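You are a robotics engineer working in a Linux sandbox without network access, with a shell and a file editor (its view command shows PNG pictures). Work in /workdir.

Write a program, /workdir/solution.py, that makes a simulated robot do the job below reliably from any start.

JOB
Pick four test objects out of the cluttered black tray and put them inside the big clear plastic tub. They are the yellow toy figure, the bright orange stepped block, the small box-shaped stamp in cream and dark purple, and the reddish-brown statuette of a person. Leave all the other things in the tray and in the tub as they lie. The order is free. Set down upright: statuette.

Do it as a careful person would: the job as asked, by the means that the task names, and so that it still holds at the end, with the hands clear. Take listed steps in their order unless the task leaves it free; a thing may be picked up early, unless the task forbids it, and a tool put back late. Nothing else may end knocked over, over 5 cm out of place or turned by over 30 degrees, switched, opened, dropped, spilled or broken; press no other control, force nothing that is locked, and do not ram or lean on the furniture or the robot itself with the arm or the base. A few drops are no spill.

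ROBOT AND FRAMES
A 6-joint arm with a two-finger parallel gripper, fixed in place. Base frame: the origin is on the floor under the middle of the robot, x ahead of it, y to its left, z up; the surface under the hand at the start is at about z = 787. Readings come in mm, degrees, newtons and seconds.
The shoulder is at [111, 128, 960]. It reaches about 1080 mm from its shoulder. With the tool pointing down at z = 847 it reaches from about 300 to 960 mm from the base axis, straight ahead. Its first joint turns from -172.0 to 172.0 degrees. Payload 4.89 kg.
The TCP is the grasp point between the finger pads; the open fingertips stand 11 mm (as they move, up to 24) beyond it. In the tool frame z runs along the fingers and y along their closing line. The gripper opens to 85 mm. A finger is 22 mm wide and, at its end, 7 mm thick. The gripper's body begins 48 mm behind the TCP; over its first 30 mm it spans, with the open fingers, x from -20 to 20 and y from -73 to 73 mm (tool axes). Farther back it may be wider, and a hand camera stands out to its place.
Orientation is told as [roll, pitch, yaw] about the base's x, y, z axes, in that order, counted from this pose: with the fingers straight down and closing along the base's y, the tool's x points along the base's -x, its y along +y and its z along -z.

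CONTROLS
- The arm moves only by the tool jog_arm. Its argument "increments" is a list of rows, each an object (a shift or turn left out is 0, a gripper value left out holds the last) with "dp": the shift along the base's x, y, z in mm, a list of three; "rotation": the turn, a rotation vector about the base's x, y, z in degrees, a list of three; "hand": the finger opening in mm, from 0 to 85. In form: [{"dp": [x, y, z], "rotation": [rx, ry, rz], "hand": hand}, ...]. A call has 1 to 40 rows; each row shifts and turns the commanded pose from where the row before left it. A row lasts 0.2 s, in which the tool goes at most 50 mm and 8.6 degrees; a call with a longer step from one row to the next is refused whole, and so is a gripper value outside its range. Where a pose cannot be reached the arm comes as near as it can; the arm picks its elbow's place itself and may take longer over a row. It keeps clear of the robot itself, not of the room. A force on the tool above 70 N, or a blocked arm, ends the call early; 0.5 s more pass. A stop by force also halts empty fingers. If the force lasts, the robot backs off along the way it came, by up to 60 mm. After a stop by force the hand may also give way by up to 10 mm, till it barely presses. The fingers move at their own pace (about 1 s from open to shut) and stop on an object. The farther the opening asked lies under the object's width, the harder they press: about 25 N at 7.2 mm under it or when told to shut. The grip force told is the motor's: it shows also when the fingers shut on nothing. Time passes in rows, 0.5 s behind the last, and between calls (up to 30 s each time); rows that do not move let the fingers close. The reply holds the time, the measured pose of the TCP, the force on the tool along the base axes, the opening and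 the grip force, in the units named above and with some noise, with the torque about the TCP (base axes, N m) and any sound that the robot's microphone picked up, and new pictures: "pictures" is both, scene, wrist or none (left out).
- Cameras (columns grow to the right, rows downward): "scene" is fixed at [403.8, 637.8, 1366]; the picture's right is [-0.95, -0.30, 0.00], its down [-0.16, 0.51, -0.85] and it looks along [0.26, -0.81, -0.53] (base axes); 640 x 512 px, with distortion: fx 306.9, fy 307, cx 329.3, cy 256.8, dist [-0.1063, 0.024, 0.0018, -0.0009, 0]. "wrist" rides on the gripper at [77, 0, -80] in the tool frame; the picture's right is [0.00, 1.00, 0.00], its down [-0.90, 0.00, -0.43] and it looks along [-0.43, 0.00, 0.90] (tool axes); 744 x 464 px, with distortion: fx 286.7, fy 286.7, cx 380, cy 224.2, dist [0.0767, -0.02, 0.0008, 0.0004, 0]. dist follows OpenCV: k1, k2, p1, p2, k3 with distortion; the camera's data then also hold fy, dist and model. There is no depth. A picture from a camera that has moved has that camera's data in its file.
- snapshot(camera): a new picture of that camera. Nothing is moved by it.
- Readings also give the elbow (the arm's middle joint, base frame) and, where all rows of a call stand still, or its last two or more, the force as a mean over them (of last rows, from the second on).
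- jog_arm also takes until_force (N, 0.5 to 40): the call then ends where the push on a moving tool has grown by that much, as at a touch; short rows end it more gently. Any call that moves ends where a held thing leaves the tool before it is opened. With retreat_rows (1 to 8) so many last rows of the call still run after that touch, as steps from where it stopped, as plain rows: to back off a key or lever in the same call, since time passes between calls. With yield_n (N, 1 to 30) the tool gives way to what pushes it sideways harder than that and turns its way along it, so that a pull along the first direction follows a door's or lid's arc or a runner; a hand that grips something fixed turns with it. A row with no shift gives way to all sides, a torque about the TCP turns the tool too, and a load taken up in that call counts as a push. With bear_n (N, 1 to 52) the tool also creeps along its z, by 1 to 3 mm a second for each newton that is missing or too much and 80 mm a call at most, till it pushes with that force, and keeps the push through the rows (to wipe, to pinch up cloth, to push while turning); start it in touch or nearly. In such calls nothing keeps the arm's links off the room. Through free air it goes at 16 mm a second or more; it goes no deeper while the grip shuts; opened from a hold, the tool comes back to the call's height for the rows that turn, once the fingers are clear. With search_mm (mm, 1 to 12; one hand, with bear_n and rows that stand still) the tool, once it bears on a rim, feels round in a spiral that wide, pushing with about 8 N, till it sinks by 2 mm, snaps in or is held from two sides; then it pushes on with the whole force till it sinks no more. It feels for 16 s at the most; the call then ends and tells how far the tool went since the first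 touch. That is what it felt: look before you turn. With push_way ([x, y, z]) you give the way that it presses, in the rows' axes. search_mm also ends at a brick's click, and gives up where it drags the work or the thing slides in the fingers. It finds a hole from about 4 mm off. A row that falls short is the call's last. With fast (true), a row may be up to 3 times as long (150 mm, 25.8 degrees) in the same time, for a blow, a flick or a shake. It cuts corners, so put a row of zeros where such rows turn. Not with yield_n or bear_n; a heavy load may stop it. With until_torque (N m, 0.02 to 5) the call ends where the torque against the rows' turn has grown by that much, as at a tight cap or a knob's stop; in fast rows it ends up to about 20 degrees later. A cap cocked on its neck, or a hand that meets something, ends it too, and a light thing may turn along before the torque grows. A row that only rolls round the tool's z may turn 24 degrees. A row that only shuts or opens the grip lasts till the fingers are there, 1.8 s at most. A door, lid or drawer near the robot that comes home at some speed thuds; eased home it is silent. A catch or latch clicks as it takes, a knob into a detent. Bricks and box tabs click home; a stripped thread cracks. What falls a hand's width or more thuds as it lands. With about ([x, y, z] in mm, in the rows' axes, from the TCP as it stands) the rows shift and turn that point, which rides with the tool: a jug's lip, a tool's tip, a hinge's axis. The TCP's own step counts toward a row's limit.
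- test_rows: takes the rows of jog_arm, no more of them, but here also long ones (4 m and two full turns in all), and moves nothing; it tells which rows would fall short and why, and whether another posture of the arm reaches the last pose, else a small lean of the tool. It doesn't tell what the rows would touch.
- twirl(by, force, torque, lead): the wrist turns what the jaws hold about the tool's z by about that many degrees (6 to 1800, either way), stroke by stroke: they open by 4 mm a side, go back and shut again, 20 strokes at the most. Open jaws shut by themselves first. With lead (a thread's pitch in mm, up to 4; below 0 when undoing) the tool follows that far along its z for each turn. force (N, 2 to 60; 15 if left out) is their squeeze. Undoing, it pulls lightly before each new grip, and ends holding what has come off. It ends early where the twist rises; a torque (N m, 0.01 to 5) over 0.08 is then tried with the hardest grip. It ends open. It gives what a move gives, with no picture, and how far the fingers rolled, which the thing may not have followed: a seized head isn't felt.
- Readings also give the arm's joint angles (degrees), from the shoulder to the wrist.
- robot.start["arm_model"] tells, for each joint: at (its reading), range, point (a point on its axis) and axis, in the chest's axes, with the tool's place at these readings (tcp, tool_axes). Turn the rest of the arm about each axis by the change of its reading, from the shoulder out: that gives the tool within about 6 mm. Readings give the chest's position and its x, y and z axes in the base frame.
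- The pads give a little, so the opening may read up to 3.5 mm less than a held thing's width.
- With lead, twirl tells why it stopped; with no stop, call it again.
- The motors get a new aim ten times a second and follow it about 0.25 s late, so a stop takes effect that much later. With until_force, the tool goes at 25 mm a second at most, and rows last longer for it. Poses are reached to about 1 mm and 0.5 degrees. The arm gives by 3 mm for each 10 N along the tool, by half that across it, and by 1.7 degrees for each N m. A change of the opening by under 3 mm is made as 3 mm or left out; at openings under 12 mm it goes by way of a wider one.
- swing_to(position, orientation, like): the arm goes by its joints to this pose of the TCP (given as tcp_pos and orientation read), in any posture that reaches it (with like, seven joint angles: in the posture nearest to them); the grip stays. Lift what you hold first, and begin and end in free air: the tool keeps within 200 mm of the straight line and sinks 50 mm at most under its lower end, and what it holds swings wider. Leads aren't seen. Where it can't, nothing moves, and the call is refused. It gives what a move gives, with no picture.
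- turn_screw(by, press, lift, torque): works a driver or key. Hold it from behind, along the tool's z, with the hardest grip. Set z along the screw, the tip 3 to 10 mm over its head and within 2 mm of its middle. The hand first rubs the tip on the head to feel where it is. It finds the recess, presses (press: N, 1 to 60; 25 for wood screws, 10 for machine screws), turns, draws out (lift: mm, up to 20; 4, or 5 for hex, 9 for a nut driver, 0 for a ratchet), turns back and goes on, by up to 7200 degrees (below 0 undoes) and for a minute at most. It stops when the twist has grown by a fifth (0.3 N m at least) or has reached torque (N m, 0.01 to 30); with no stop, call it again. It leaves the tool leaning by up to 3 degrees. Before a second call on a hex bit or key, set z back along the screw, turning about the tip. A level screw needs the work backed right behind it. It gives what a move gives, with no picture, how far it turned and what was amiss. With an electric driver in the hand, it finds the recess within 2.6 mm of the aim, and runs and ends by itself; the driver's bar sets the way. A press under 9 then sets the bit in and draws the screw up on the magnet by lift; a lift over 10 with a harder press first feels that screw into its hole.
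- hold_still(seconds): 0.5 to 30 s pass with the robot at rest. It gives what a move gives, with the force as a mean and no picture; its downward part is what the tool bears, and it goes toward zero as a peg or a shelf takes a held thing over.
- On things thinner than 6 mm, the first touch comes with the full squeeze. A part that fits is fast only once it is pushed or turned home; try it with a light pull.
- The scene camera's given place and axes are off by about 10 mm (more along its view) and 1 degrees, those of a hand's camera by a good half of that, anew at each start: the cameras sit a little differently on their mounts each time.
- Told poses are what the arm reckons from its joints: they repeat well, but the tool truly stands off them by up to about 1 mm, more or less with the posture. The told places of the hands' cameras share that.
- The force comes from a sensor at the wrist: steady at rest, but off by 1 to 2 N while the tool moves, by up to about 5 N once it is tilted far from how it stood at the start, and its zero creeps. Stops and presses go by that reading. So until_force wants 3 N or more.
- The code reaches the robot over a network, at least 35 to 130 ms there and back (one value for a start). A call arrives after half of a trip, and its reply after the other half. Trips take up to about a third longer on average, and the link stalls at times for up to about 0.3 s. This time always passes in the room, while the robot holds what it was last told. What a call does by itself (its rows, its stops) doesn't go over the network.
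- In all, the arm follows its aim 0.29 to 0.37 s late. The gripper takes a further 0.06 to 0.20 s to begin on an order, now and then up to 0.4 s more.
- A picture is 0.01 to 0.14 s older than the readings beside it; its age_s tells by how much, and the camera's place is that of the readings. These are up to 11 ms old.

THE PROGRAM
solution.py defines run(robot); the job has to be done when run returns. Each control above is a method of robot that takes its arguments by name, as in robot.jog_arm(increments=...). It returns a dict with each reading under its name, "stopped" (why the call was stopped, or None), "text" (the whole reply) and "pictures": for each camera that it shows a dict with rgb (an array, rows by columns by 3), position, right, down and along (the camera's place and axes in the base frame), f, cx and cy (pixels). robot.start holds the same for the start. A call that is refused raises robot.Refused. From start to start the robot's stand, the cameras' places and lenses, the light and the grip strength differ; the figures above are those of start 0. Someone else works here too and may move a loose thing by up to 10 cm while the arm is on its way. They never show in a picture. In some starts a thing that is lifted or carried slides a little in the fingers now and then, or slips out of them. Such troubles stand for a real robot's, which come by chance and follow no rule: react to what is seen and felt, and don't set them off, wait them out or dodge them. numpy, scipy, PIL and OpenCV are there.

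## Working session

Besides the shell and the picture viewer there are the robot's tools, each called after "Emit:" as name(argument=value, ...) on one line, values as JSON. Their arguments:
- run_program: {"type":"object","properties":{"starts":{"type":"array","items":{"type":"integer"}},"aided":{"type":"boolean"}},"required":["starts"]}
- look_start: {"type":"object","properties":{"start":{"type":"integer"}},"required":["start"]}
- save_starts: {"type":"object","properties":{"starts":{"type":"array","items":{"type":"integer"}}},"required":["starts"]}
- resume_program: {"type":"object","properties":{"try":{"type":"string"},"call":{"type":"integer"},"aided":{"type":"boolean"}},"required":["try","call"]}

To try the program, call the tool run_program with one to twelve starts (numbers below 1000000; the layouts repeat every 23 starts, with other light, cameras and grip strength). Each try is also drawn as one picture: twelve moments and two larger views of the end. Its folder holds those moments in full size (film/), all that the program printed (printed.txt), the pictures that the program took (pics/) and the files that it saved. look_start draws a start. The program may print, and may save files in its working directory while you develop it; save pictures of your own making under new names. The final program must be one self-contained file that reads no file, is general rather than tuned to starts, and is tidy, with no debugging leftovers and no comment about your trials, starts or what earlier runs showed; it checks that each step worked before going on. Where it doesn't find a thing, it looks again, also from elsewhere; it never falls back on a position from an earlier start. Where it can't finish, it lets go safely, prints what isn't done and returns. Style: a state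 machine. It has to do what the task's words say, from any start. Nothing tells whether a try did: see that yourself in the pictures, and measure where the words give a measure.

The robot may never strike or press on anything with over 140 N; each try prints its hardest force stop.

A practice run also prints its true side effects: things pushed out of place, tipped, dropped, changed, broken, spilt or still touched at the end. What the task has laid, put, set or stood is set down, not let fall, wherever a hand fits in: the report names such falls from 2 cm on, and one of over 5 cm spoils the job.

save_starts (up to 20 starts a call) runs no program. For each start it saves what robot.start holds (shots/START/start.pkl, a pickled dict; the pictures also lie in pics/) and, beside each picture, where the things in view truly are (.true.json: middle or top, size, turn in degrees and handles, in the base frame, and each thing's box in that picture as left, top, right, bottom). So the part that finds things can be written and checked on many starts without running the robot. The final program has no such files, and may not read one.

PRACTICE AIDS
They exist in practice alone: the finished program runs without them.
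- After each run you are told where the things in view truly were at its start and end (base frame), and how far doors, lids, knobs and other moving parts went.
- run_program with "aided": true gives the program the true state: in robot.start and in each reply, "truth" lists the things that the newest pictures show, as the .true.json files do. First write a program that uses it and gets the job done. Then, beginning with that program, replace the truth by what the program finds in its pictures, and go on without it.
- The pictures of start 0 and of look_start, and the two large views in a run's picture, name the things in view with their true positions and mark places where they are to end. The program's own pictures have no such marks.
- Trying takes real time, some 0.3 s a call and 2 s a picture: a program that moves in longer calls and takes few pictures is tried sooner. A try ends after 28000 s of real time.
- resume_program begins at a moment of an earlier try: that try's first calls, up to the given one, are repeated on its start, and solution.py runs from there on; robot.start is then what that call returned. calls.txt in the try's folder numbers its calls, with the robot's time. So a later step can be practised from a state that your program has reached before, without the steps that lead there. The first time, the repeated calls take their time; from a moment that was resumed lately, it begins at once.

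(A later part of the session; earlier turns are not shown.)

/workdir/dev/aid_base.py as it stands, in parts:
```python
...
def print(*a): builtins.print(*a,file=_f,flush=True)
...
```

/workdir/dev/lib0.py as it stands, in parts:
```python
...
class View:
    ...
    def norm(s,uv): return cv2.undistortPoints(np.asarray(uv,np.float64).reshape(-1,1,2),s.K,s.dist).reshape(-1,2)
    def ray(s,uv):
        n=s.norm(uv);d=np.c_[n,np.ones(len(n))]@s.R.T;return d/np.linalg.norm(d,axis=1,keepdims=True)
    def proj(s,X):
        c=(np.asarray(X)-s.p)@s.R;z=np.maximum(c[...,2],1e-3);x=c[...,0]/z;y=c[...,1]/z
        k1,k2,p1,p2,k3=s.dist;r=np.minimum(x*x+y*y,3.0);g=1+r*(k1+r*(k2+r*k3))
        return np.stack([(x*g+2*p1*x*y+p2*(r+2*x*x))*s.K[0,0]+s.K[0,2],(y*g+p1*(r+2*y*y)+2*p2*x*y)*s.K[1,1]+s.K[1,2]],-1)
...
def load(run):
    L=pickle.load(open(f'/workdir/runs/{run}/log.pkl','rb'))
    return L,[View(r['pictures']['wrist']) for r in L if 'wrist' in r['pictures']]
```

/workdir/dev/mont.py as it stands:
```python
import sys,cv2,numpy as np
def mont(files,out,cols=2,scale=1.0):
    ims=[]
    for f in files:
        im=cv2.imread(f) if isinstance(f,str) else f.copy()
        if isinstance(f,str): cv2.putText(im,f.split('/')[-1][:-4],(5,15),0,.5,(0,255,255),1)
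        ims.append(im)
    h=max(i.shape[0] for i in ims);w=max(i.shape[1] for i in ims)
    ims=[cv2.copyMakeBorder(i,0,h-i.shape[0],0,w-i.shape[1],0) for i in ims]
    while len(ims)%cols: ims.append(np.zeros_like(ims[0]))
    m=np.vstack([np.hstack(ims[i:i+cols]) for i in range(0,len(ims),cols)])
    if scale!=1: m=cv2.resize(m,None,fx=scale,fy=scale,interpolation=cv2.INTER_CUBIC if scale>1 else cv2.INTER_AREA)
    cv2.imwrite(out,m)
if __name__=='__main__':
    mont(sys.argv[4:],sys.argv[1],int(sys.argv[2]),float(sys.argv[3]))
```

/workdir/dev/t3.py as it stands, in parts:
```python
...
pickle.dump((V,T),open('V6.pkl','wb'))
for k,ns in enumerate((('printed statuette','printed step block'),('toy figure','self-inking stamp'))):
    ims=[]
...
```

View /workdir/dev/t0.png

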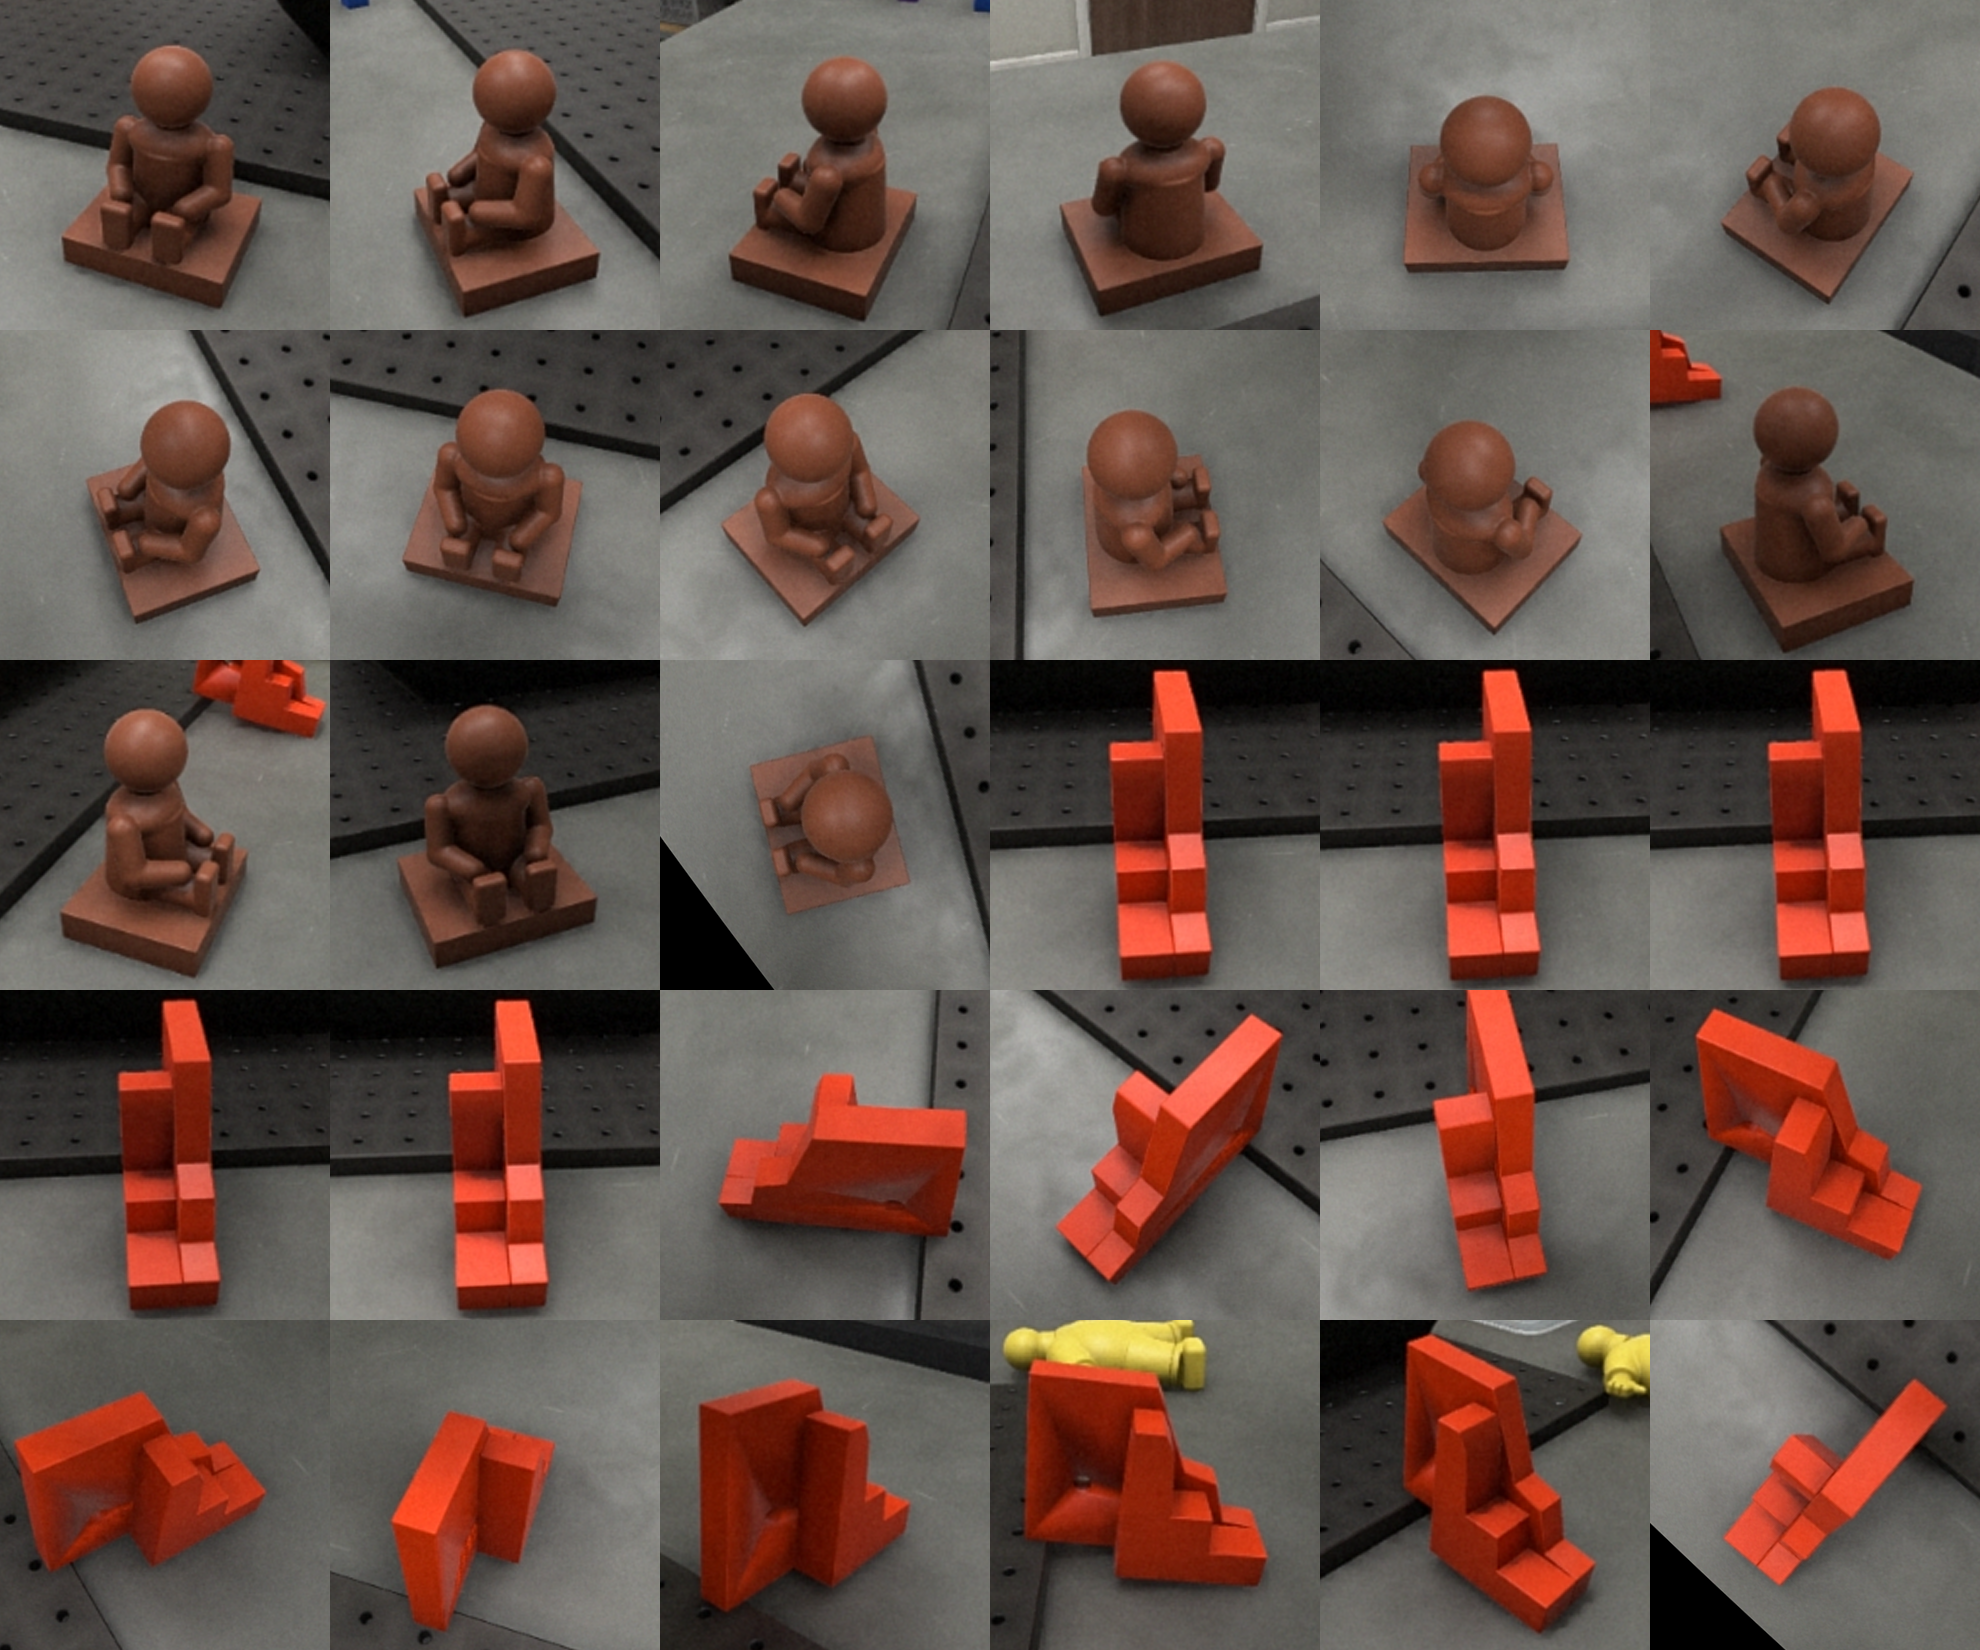

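View /workdir/dev/t1.png

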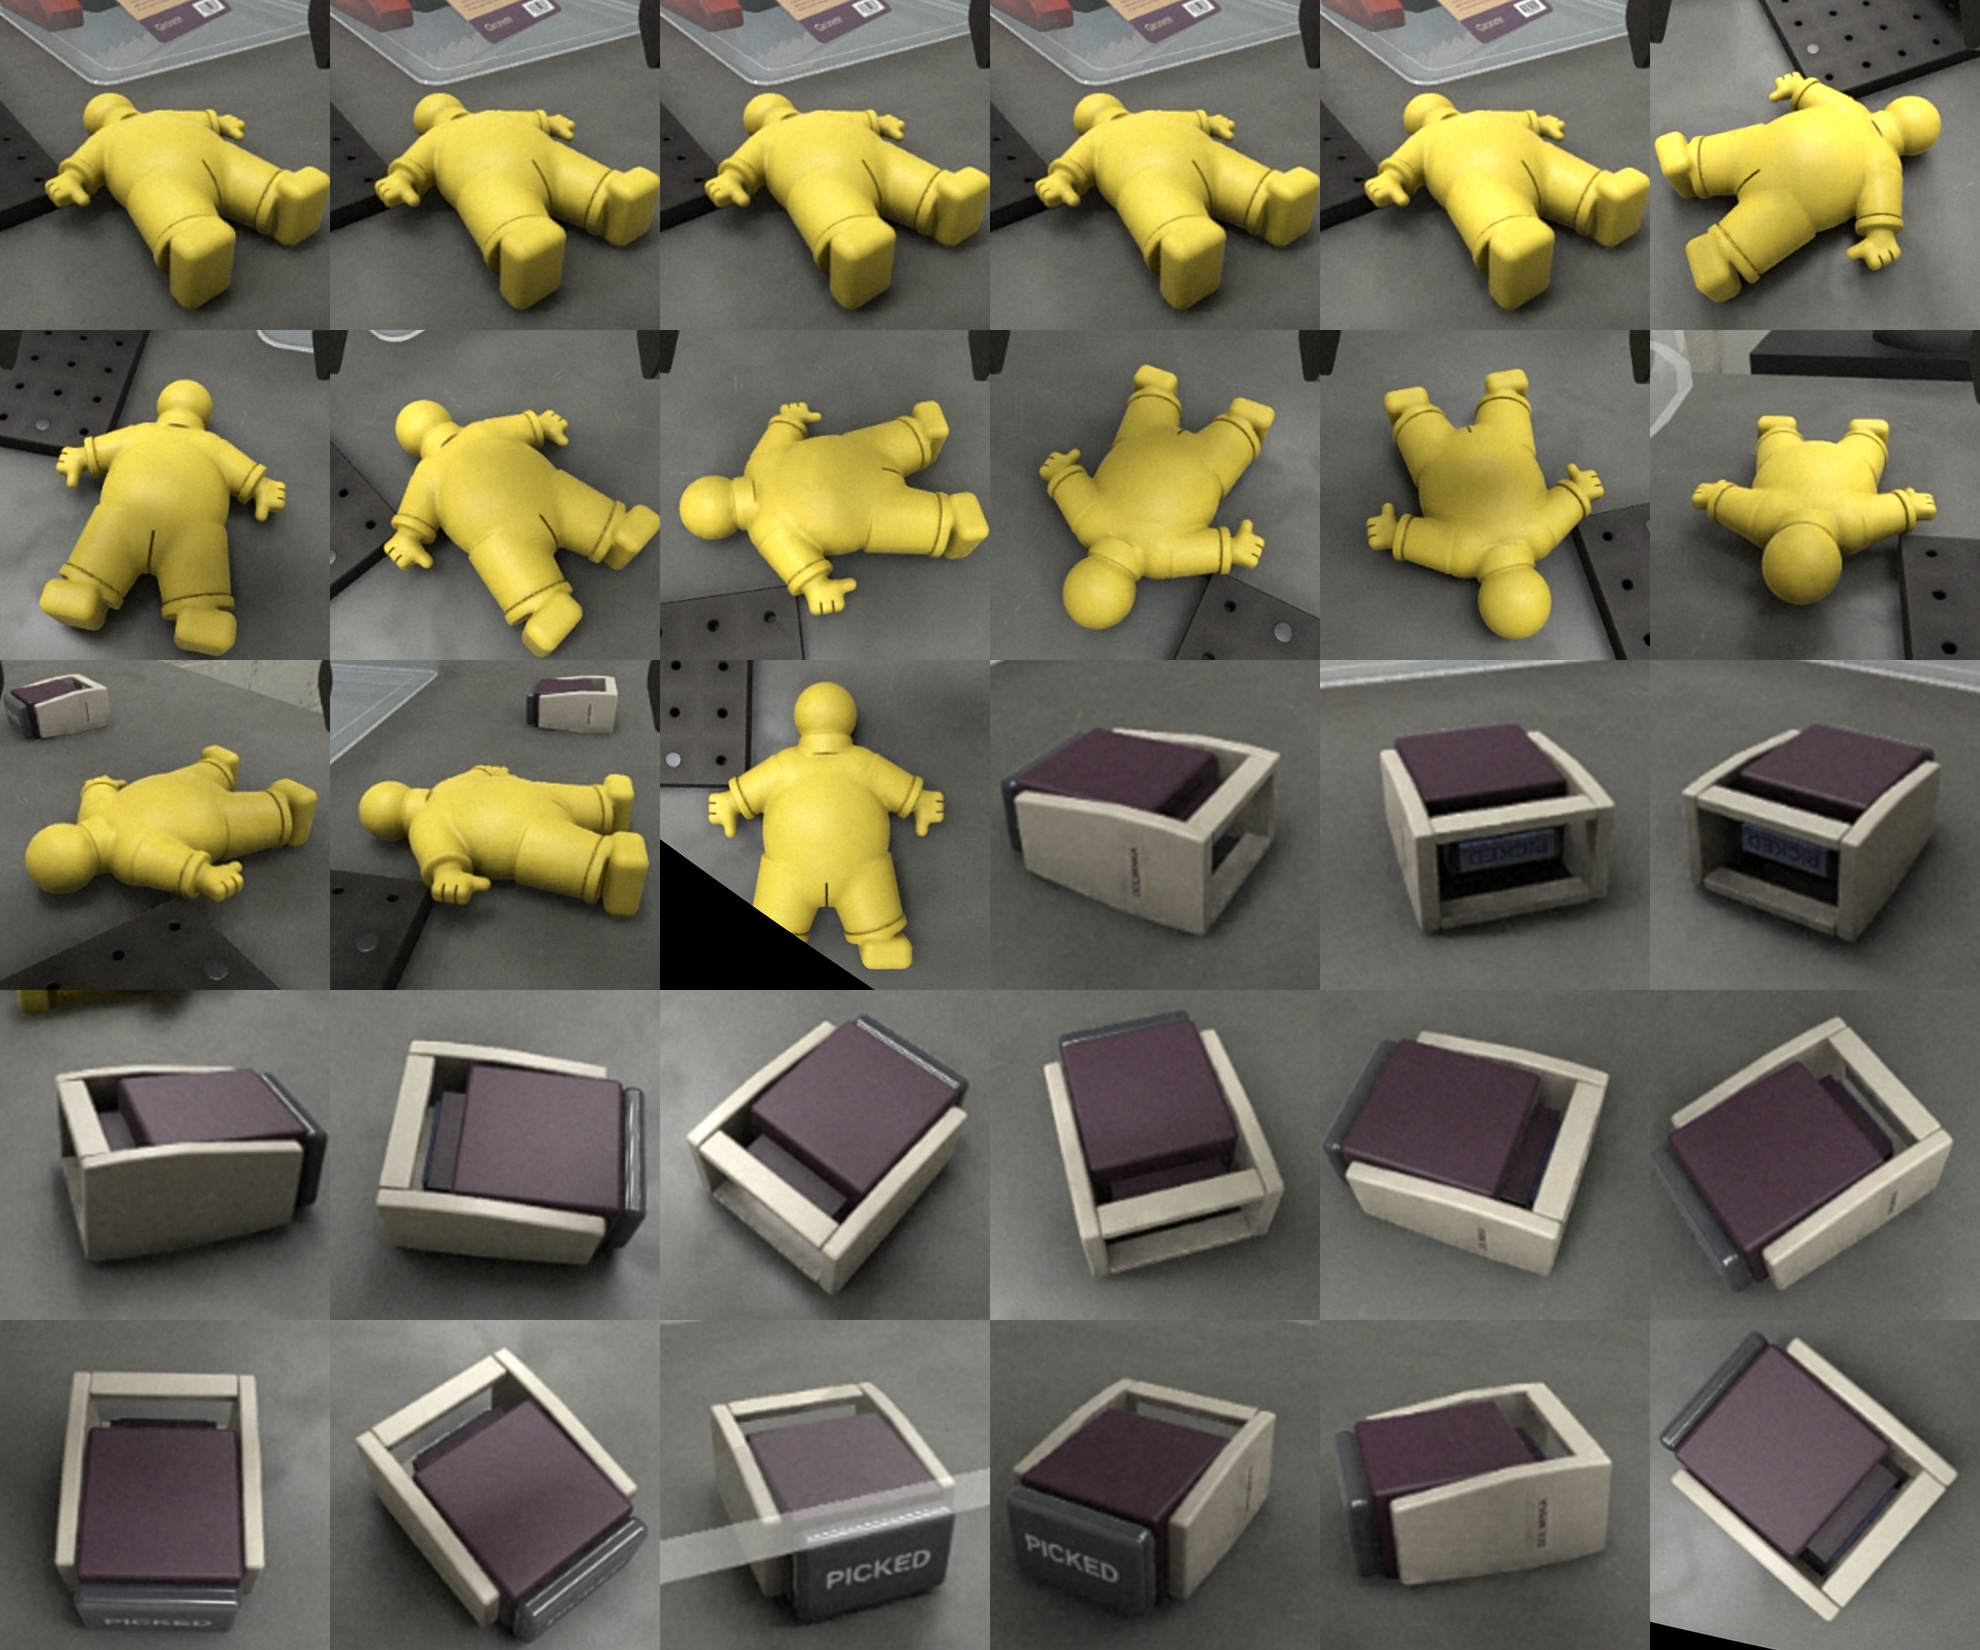

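```bash
cd /workdir/dev; cat > hull.py <<'E'
from lib0 import *
from mont import mont
V,T=pickle.load(open('V6.pkl','rb'))
def mask(v,n):
    f=cv2.GaussianBlur(v.rgb.astype(np.float32),(0,0),.6);r,g,b=f[...,0],f[...,1],f[...,2]
    if n=='toy figure': return (g-b>0.45*g)&(g>0.7*r)&(g>40)
    if n=='printed step block': return (r-g>0.42*r)&(r-g>30)
    if n=='printed statuette': return (r-g>0.2*r)&(r-g>9)
def frame(n):
    t=T[n];R=Rot.from_euler('z',t['yaw']+90 if n!='self-inking stamp' else t['yaw']-90,degrees=True).as_matrix()
    if n=='printed step block': R=R@Rot.from_euler('y',-7.7,degrees=True).as_matrix()
    return R,np.array(t['centre'])
if __name__=='__main__':
  out=[]
  for n in ('printed statuette','printed step block','toy figure'):
    R,c=frame(n);h=76 if n=='toy figure' else 54
    a=np.arange(-h,h+.1,1.);G=np.stack(np.meshgrid(a,a,a,indexing='ij'),-1).astype(np.float32);X=G@R.T+c
    cnt=np.zeros(G.shape[:3],int)
    for v in V:
        if v.tag!=n: continue
        m=mask(v,n).astype(np.uint8);m=cv2.morphologyEx(m,cv2.MORPH_CLOSE,np.ones((3,3)))
        uv=np.round(v.proj(X)).astype(int);ok=(uv[...,0]>=0)&(uv[...,0]<744)&(uv[...,1]>=0)&(uv[...,1]<464)
        cnt+=ok&(m[uv[...,1].clip(0,463),uv[...,0].clip(0,743)]==0)
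    occ=(cnt==0)&(X[...,2]>787)
    for ax,(fl) in ((2,0),(1,1),(0,1)):
        o=np.moveaxis(occ,ax,0)[::-1];d=np.where(o.any(0),o.argmax(0),-1).T[::-1]
        im=cv2.applyColorMap((d*255/len(a)*2%256).astype(np.uint8),cv2.COLORMAP_TURBO);im[d<0]=0
        s=600/len(a);im=cv2.resize(im,(600,600),interpolation=0)
        for k in range(-70,71,10):
            p=int((k+h+.5)*s)
            if 0<p<600:
                cv2.putText(im,str(k),(p-10,595),0,.4,(255,255,255),1);cv2.putText(im,str(-k),(0,p+4),0,.4,(255,255,255),1)
                for j in range(-70,71,10): cv2.circle(im,(p,int((j+h+.5)*s)),1,(255,255,255),-1)
        out.append(im)
  mont(out,'t.png',3)
E
python3 hull.py
```

```text
(no output)
```

View /workdir/dev/t.png

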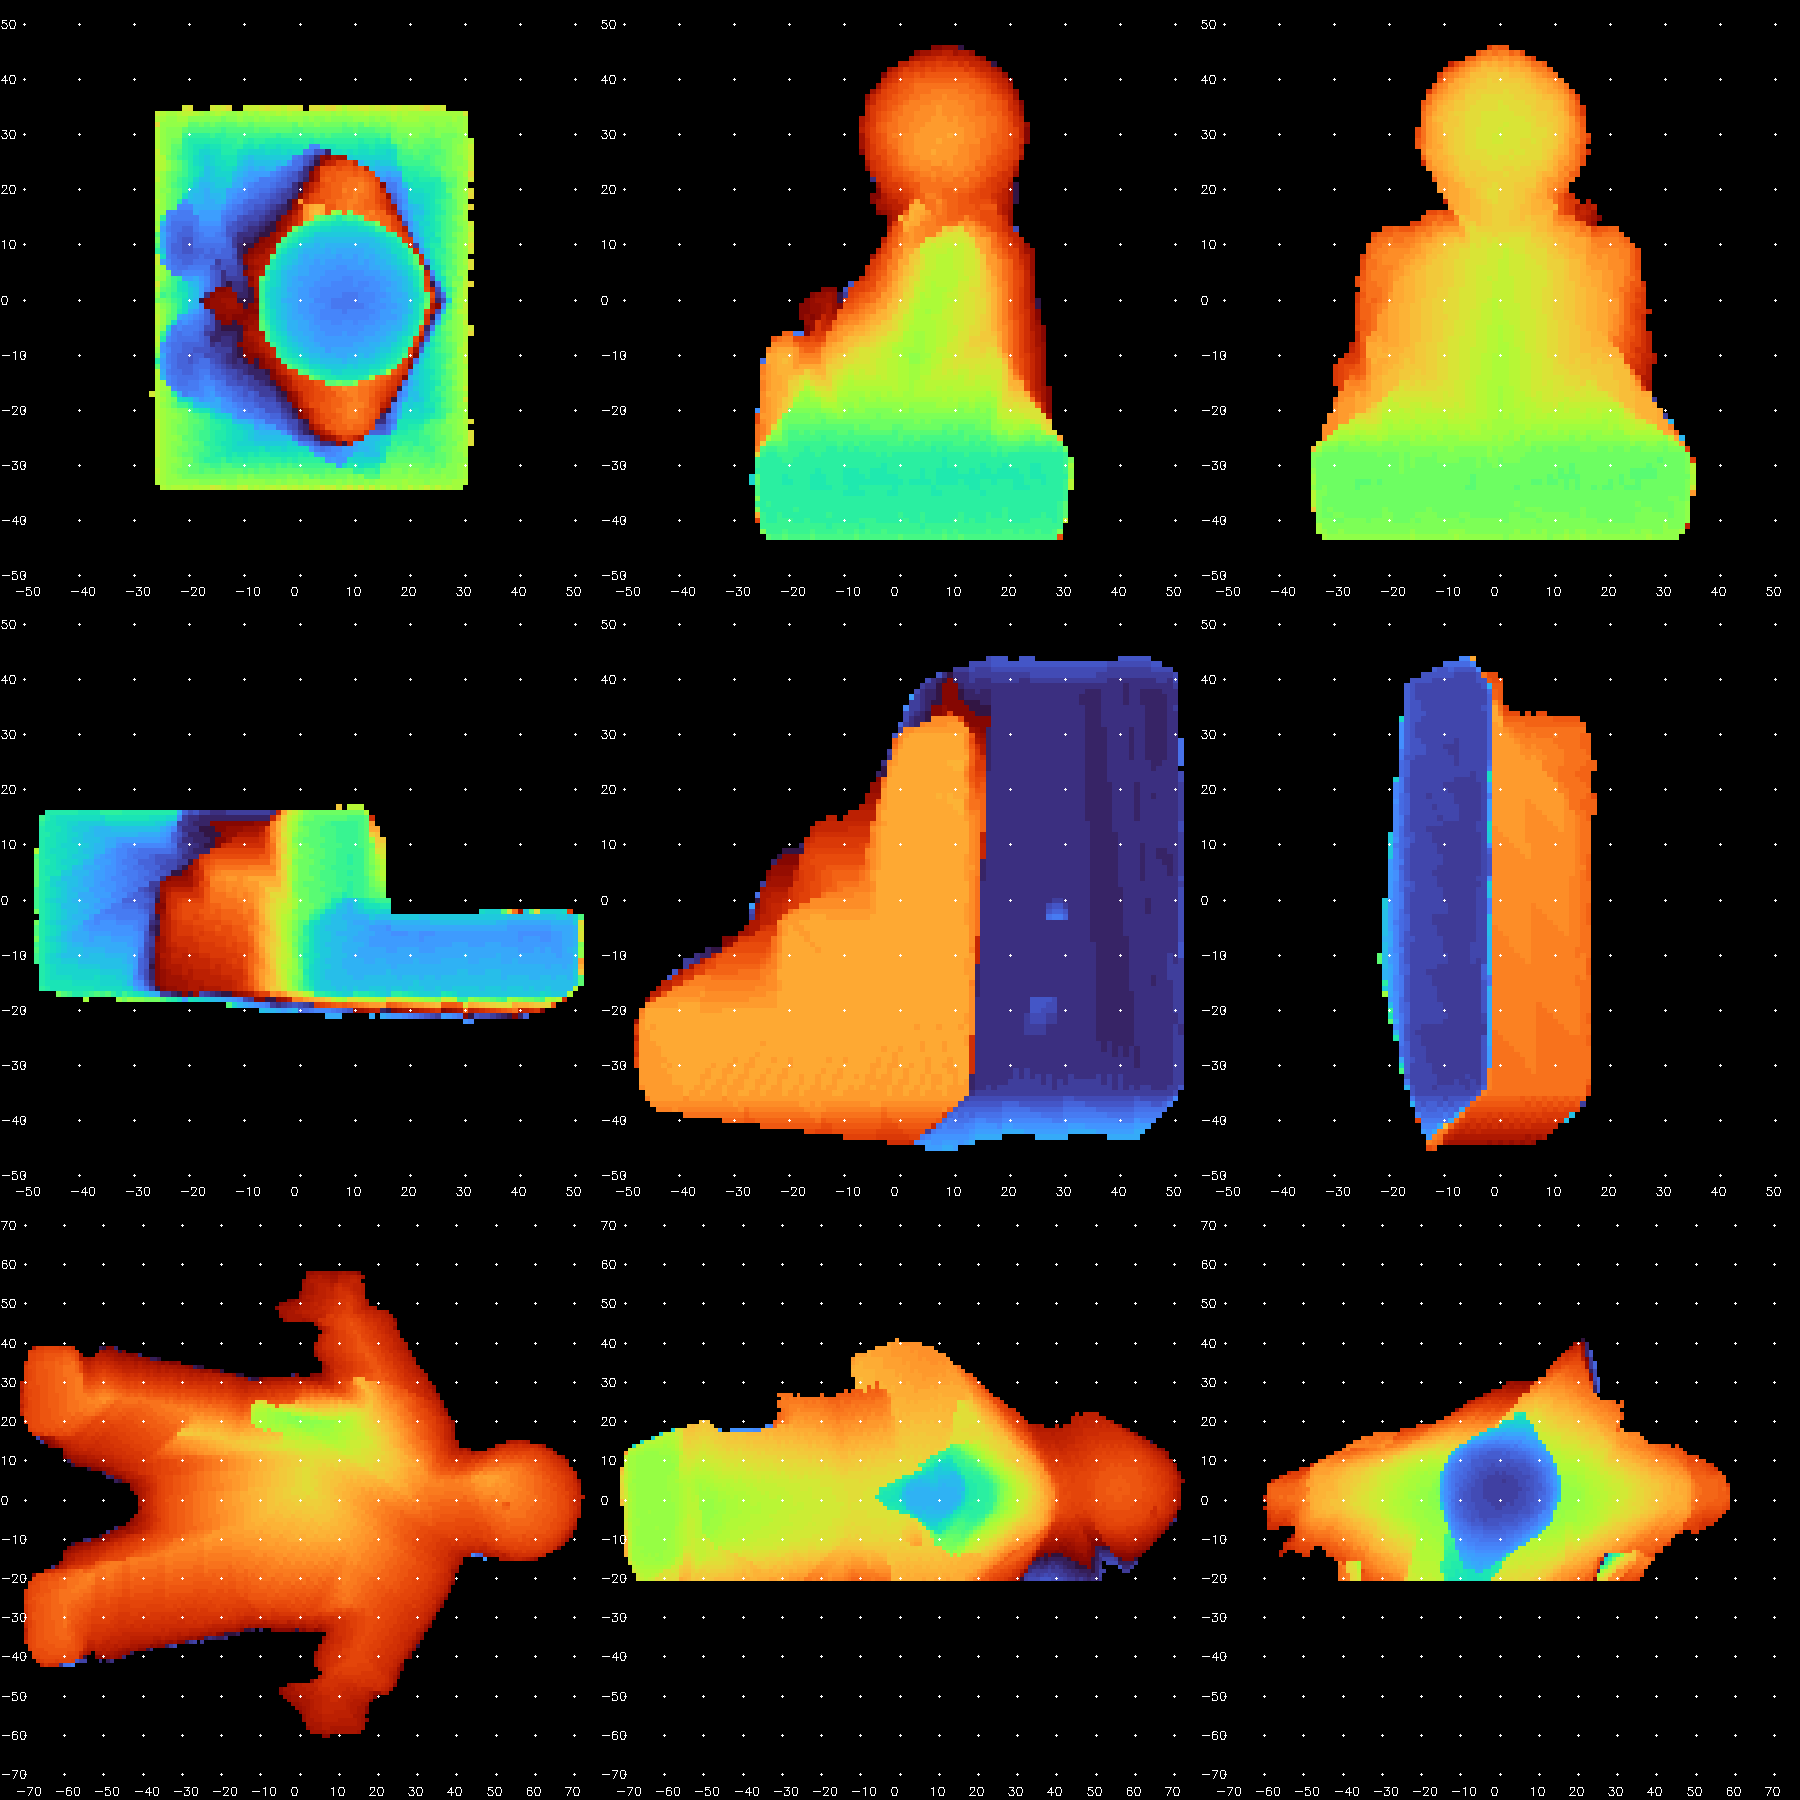

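```bash
cd /workdir/dev; cat > fitm.py <<'E'
from hull import *
import sys
def sd(kind,a,P):
    x,y,z=P[...,0],P[...,1],P[...,2]
    if kind=='box':
        q=np.abs(P-a[:3])-(a[3:6]-a[6]);return np.linalg.norm(np.maximum(q,0),axis=-1)+np.minimum(q.max(-1),0)-a[6]
    if kind=='egg':
        q=(P-a[:3])/a[3:6];k=np.linalg.norm(q,axis=-1);return k*(k-1)/(np.linalg.norm(q/a[3:6],axis=-1)+1e-9)
    if kind=='limb':
        d=a[3:6]-a[:3];t=np.clip((P-a[:3])@d/(d@d),0,1);return np.linalg.norm(P-a[:3]-t[...,None]*d,axis=-1)-a[6]-t*(a[7]-a[6])
    if kind=='slab':
        v=a[2:].reshape(-1,2);d=np.full(x.shape,1e9);ins=np.zeros(x.shape,bool)
        for p,q in zip(v,np.roll(v,-1,0)):
            e=q-p;t=np.clip(((x-p[0])*e[0]+(z-p[1])*e[1])/(e@e),0,1);d=np.minimum(d,np.hypot(x-p[0]-t*e[0],z-p[1]-t*e[1]))
            ins^=((p[1]>z)!=(q[1]>z))&(x<p[0]+(z-p[1])*e[0]/(e[1] if e[1] else 1))
        d=np.where(ins,-d,d);w=np.maximum(a[0]-y,y-a[1]);return np.hypot(np.maximum(d,0),np.maximum(w,0))+np.minimum(np.maximum(d,w),0)
M={'printed statuette':(True,[('box',[0,0,-36.5,28.5,34.5,7,.5]),('limb',[6,0,-26,6,0,-1,15.5,14]),('egg',[6,0,4,13,19,9]),('egg',[6,0,29,14.5,14.5,14.5]),('limb',[7,20.5,6,2,21.5,-12,5.8,5.5]),('limb',[2,21.5,-12,-13,14,-17,5.5,4.5]),('limb',[0,9,-23,-19,11,-24,7,6]),('box',[-23,11,-19,3.5,6,10,2])]),
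'printed step block':(False,[('slab',[-16.5,-3.3,-49,-37.5,49,-37.5,49,37.5,3,37.5,-12,5,-25,3,-30,-19,-49,-22]),('slab',[-3.3,16.5,-49,-37.5,11,-37.5,11,28,-1,28,-6,14,-6,-6,-23,-6,-23,-22,-49,-22])]),
'toy figure':(True,[('egg',[0,0,0,36,32,21]),('egg',[24,0,0,15,28,14]),('egg',[57,0,0,14.5,14.5,14.5]),('limb',[30,0,0,50,0,0,11,10]),('limb',[-15,16,0,-46,24,0,17,14]),('box',[-64,28,-3,7,12,16,4]),('limb',[28,20,0,14,42,0,11,9]),('egg',[9,53,0,9,7,5])])}
def msd(sym,parts,P):
    if sym: P=P.copy();P[...,1]=np.abs(P[...,1])
    return np.min([sd(k,np.array(a,float),P) for k,a in parts],0)
def rays(n,views):
    O=[];D=[]
    for v in views:
        m=cv2.morphologyEx(mask(v,n).astype(np.uint8),cv2.MORPH_CLOSE,np.ones((3,3)))
        c=v.proj(np.array(T[n]['centre'],float));k,lab=cv2.connectedComponents(m);l=lab[int(c[1]),int(c[0])]
        if l==0: continue
        cs=max(cv2.findContours((lab==l).astype(np.uint8),cv2.RETR_EXTERNAL,cv2.CHAIN_APPROX_NONE)[0],key=len)[::3,0]
        cs=cs[(cs[:,1]>2)&(cs[:,1]<461)]
        D.append(v.ray(cs));O.append(np.tile(v.p,(len(cs),1)))
    return np.vstack(O),np.vstack(D)
if __name__=='__main__':
  for n,(sym,parts) in M.items():
    vs=[];
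    for v in V:
        if v.tag==n and (not vs or np.linalg.norm(v.p-vs[-1].p)>20): vs.append(v)
    O,D=rays(n,vs);R,c=frame(n);O=(O-c)@R;D=D@R
    x0=np.r_[np.zeros(6),np.concatenate([a for k,a in parts])]
    def un(x):
        i=6;o=[]
        for k,a in parts:o.append((k,x[i:i+len(a)]));i+=len(a)
        return o
    w=np.r_[np.full(6,.01),np.full(len(x0)-6,.35)]
    if n=='printed statuette': w[[6,7,8,9,10,11]]=[30,30,1,10,10,1]
    if n=='printed step block': w[[6,8,9,10,11,12,13,25,26,27,29]]=30
    if n=='toy figure': w[[8,7]]=30
    i=6
    for k,a in parts:
        if sym and k!='slab':
            if a[1]==0: w[i+1]=30
            if k=='limb' and a[4]==0:w[i+4]=30
        i+=len(a)
    t0=-(O*D).sum(1);x=x0.copy()
    def tf(x,P): return (P-x[3:6])@Rot.from_rotvec(x[:3],degrees=True).as_matrix()
    for it in range(10):
        ts=t0[:,None]+np.arange(-70,70,1.);P=O[:,None]+D[:,None]*ts[...,None]
        P=P[np.arange(len(P)),msd(sym,un(x),tf(x,P)).argmin(1)]
        r=least_squares(lambda x:np.r_[msd(sym,un(x),tf(x,P))-.1,(x-x0)*w],x,loss='soft_l1',f_scale=.7,max_nfev=4);x=r.x
    print(n,'pose',x[:6],'rms',np.sqrt(np.mean(r.fun[:len(P)]**2)),np.percentile(np.abs(r.fun[:len(P)]),[50,90]))
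    for k,a in un(x):print('  ',k,[float(q) for q in np.round(a*2)/2])
E
python3 fitm.py; cat > t4.py <<'E'
from hull import *
from sweep0 import ticks
n='self-inking stamp';R,c=frame(n);vs=[v for v in V if v.tag==n];out=[]
def plane(v,o,u,w):
    a=np.arange(-45,45,.2);P=c+R@o+a[None,:,None]*(R@u)+a[:,None,None]*(R@w);uv=v.proj(P).astype(np.float32);im=cv2.remap(v.rgb,uv[...,0],uv[...,1],cv2.INTER_CUBIC)[...,::-1].copy()
    for i in range(-40,41,10):
        for j in range(-40,41,10):cv2.circle(im,(int((i+45)*5),int((j+45)*5)),1+(i==j==0),(0,255,0),-1)
    return im
E=np.eye(3)
mont([plane(vs[14],E[2]*18,E[0],-E[1]),plane(vs[6],E[2]*18,E[0],-E[1]),plane(vs[3],E[1]*-30,E[0],-E[2]),plane(vs[13],E[1]*30,E[0],-E[2]),plane(vs[1],E[0]*-33,E[1],-E[2]),plane(vs[11],E[0]*33,E[1],-E[2])],'t.png',3)
E
python3 t4.py
```

```text
printed statuette pose [-0.009 -0.365 -0.006  2.249  0.217  1.682] rms 0.3937575341348978 [0.235 0.648]
   box [-0.5, 0.5, -36.0, 28.0, 33.5, 6.5, -0.5]
   limb [6.0, 0.0, -26.0, 6.5, 0.0, -1.0, 15.5, 15.0]
   egg [7.0, -0.0, 4.5, 14.0, 19.0, 9.0]
   egg [6.0, -0.5, 29.0, 15.0, 15.5, 15.0]
   limb [7.0, 20.0, 6.0, 2.0, 21.5, -12.0, 5.0, 5.5]
   limb [1.5, 21.5, -11.5, -13.5, 14.5, -16.5, 5.5, 5.0]
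   limb [0.0, 9.0, -23.0, -19.0, 11.0, -24.0, 7.0, 6.0]
   box [-23.0, 10.5, -19.0, 3.5, 5.5, 10.0, 2.5]
printed step block pose [ 0.035 -0.836  0.292  1.442 -0.173  2.86 ] rms 0.3530853076025048 [0.219 0.592]
   slab [-16.5, -3.0, -49.0, -37.5, 49.0, -37.5, 49.0, 37.5, 3.0, 36.5, -12.5, 1.5, -26.5, -1.5, -32.0, -19.5, -49.0, -22.5]
   slab [-3.5, 16.5, -49.0, -37.5, 10.5, -37.5, 11.5, 28.5, -0.0, 27.0, -4.5, 15.0, -5.0, -7.0, -22.5, -6.0, -23.0, -22.0, -49.0, -22.0]
toy figure pose [ 0.072 -1.725  0.443 -0.395 -0.628 -0.037] rms 0.3132063121944275 [0.105 0.323]
   egg [-1.5, -0.0, -0.0, 39.5, 32.0, 21.5]
   egg [24.5, -0.0, 0.0, 15.5, 28.0, 14.0]
   egg [56.5, -0.5, 1.0, 15.5, 16.0, 14.0]
   limb [30.0, -0.0, 0.5, 50.0, -0.0, 1.0, 13.0, 12.0]
   limb [-15.0, 15.5, -1.5, -49.0, 23.5, -1.0, 16.5, 15.0]
   box [-62.5, 29.0, 0.5, 6.5, 11.5, 16.0, 4.0]
   limb [29.5, 16.0, -0.0, 15.5, 40.0, 1.0, 11.0, 9.5]
   egg [8.5, 51.5, 2.0, 11.0, 8.5, -0.0]
```

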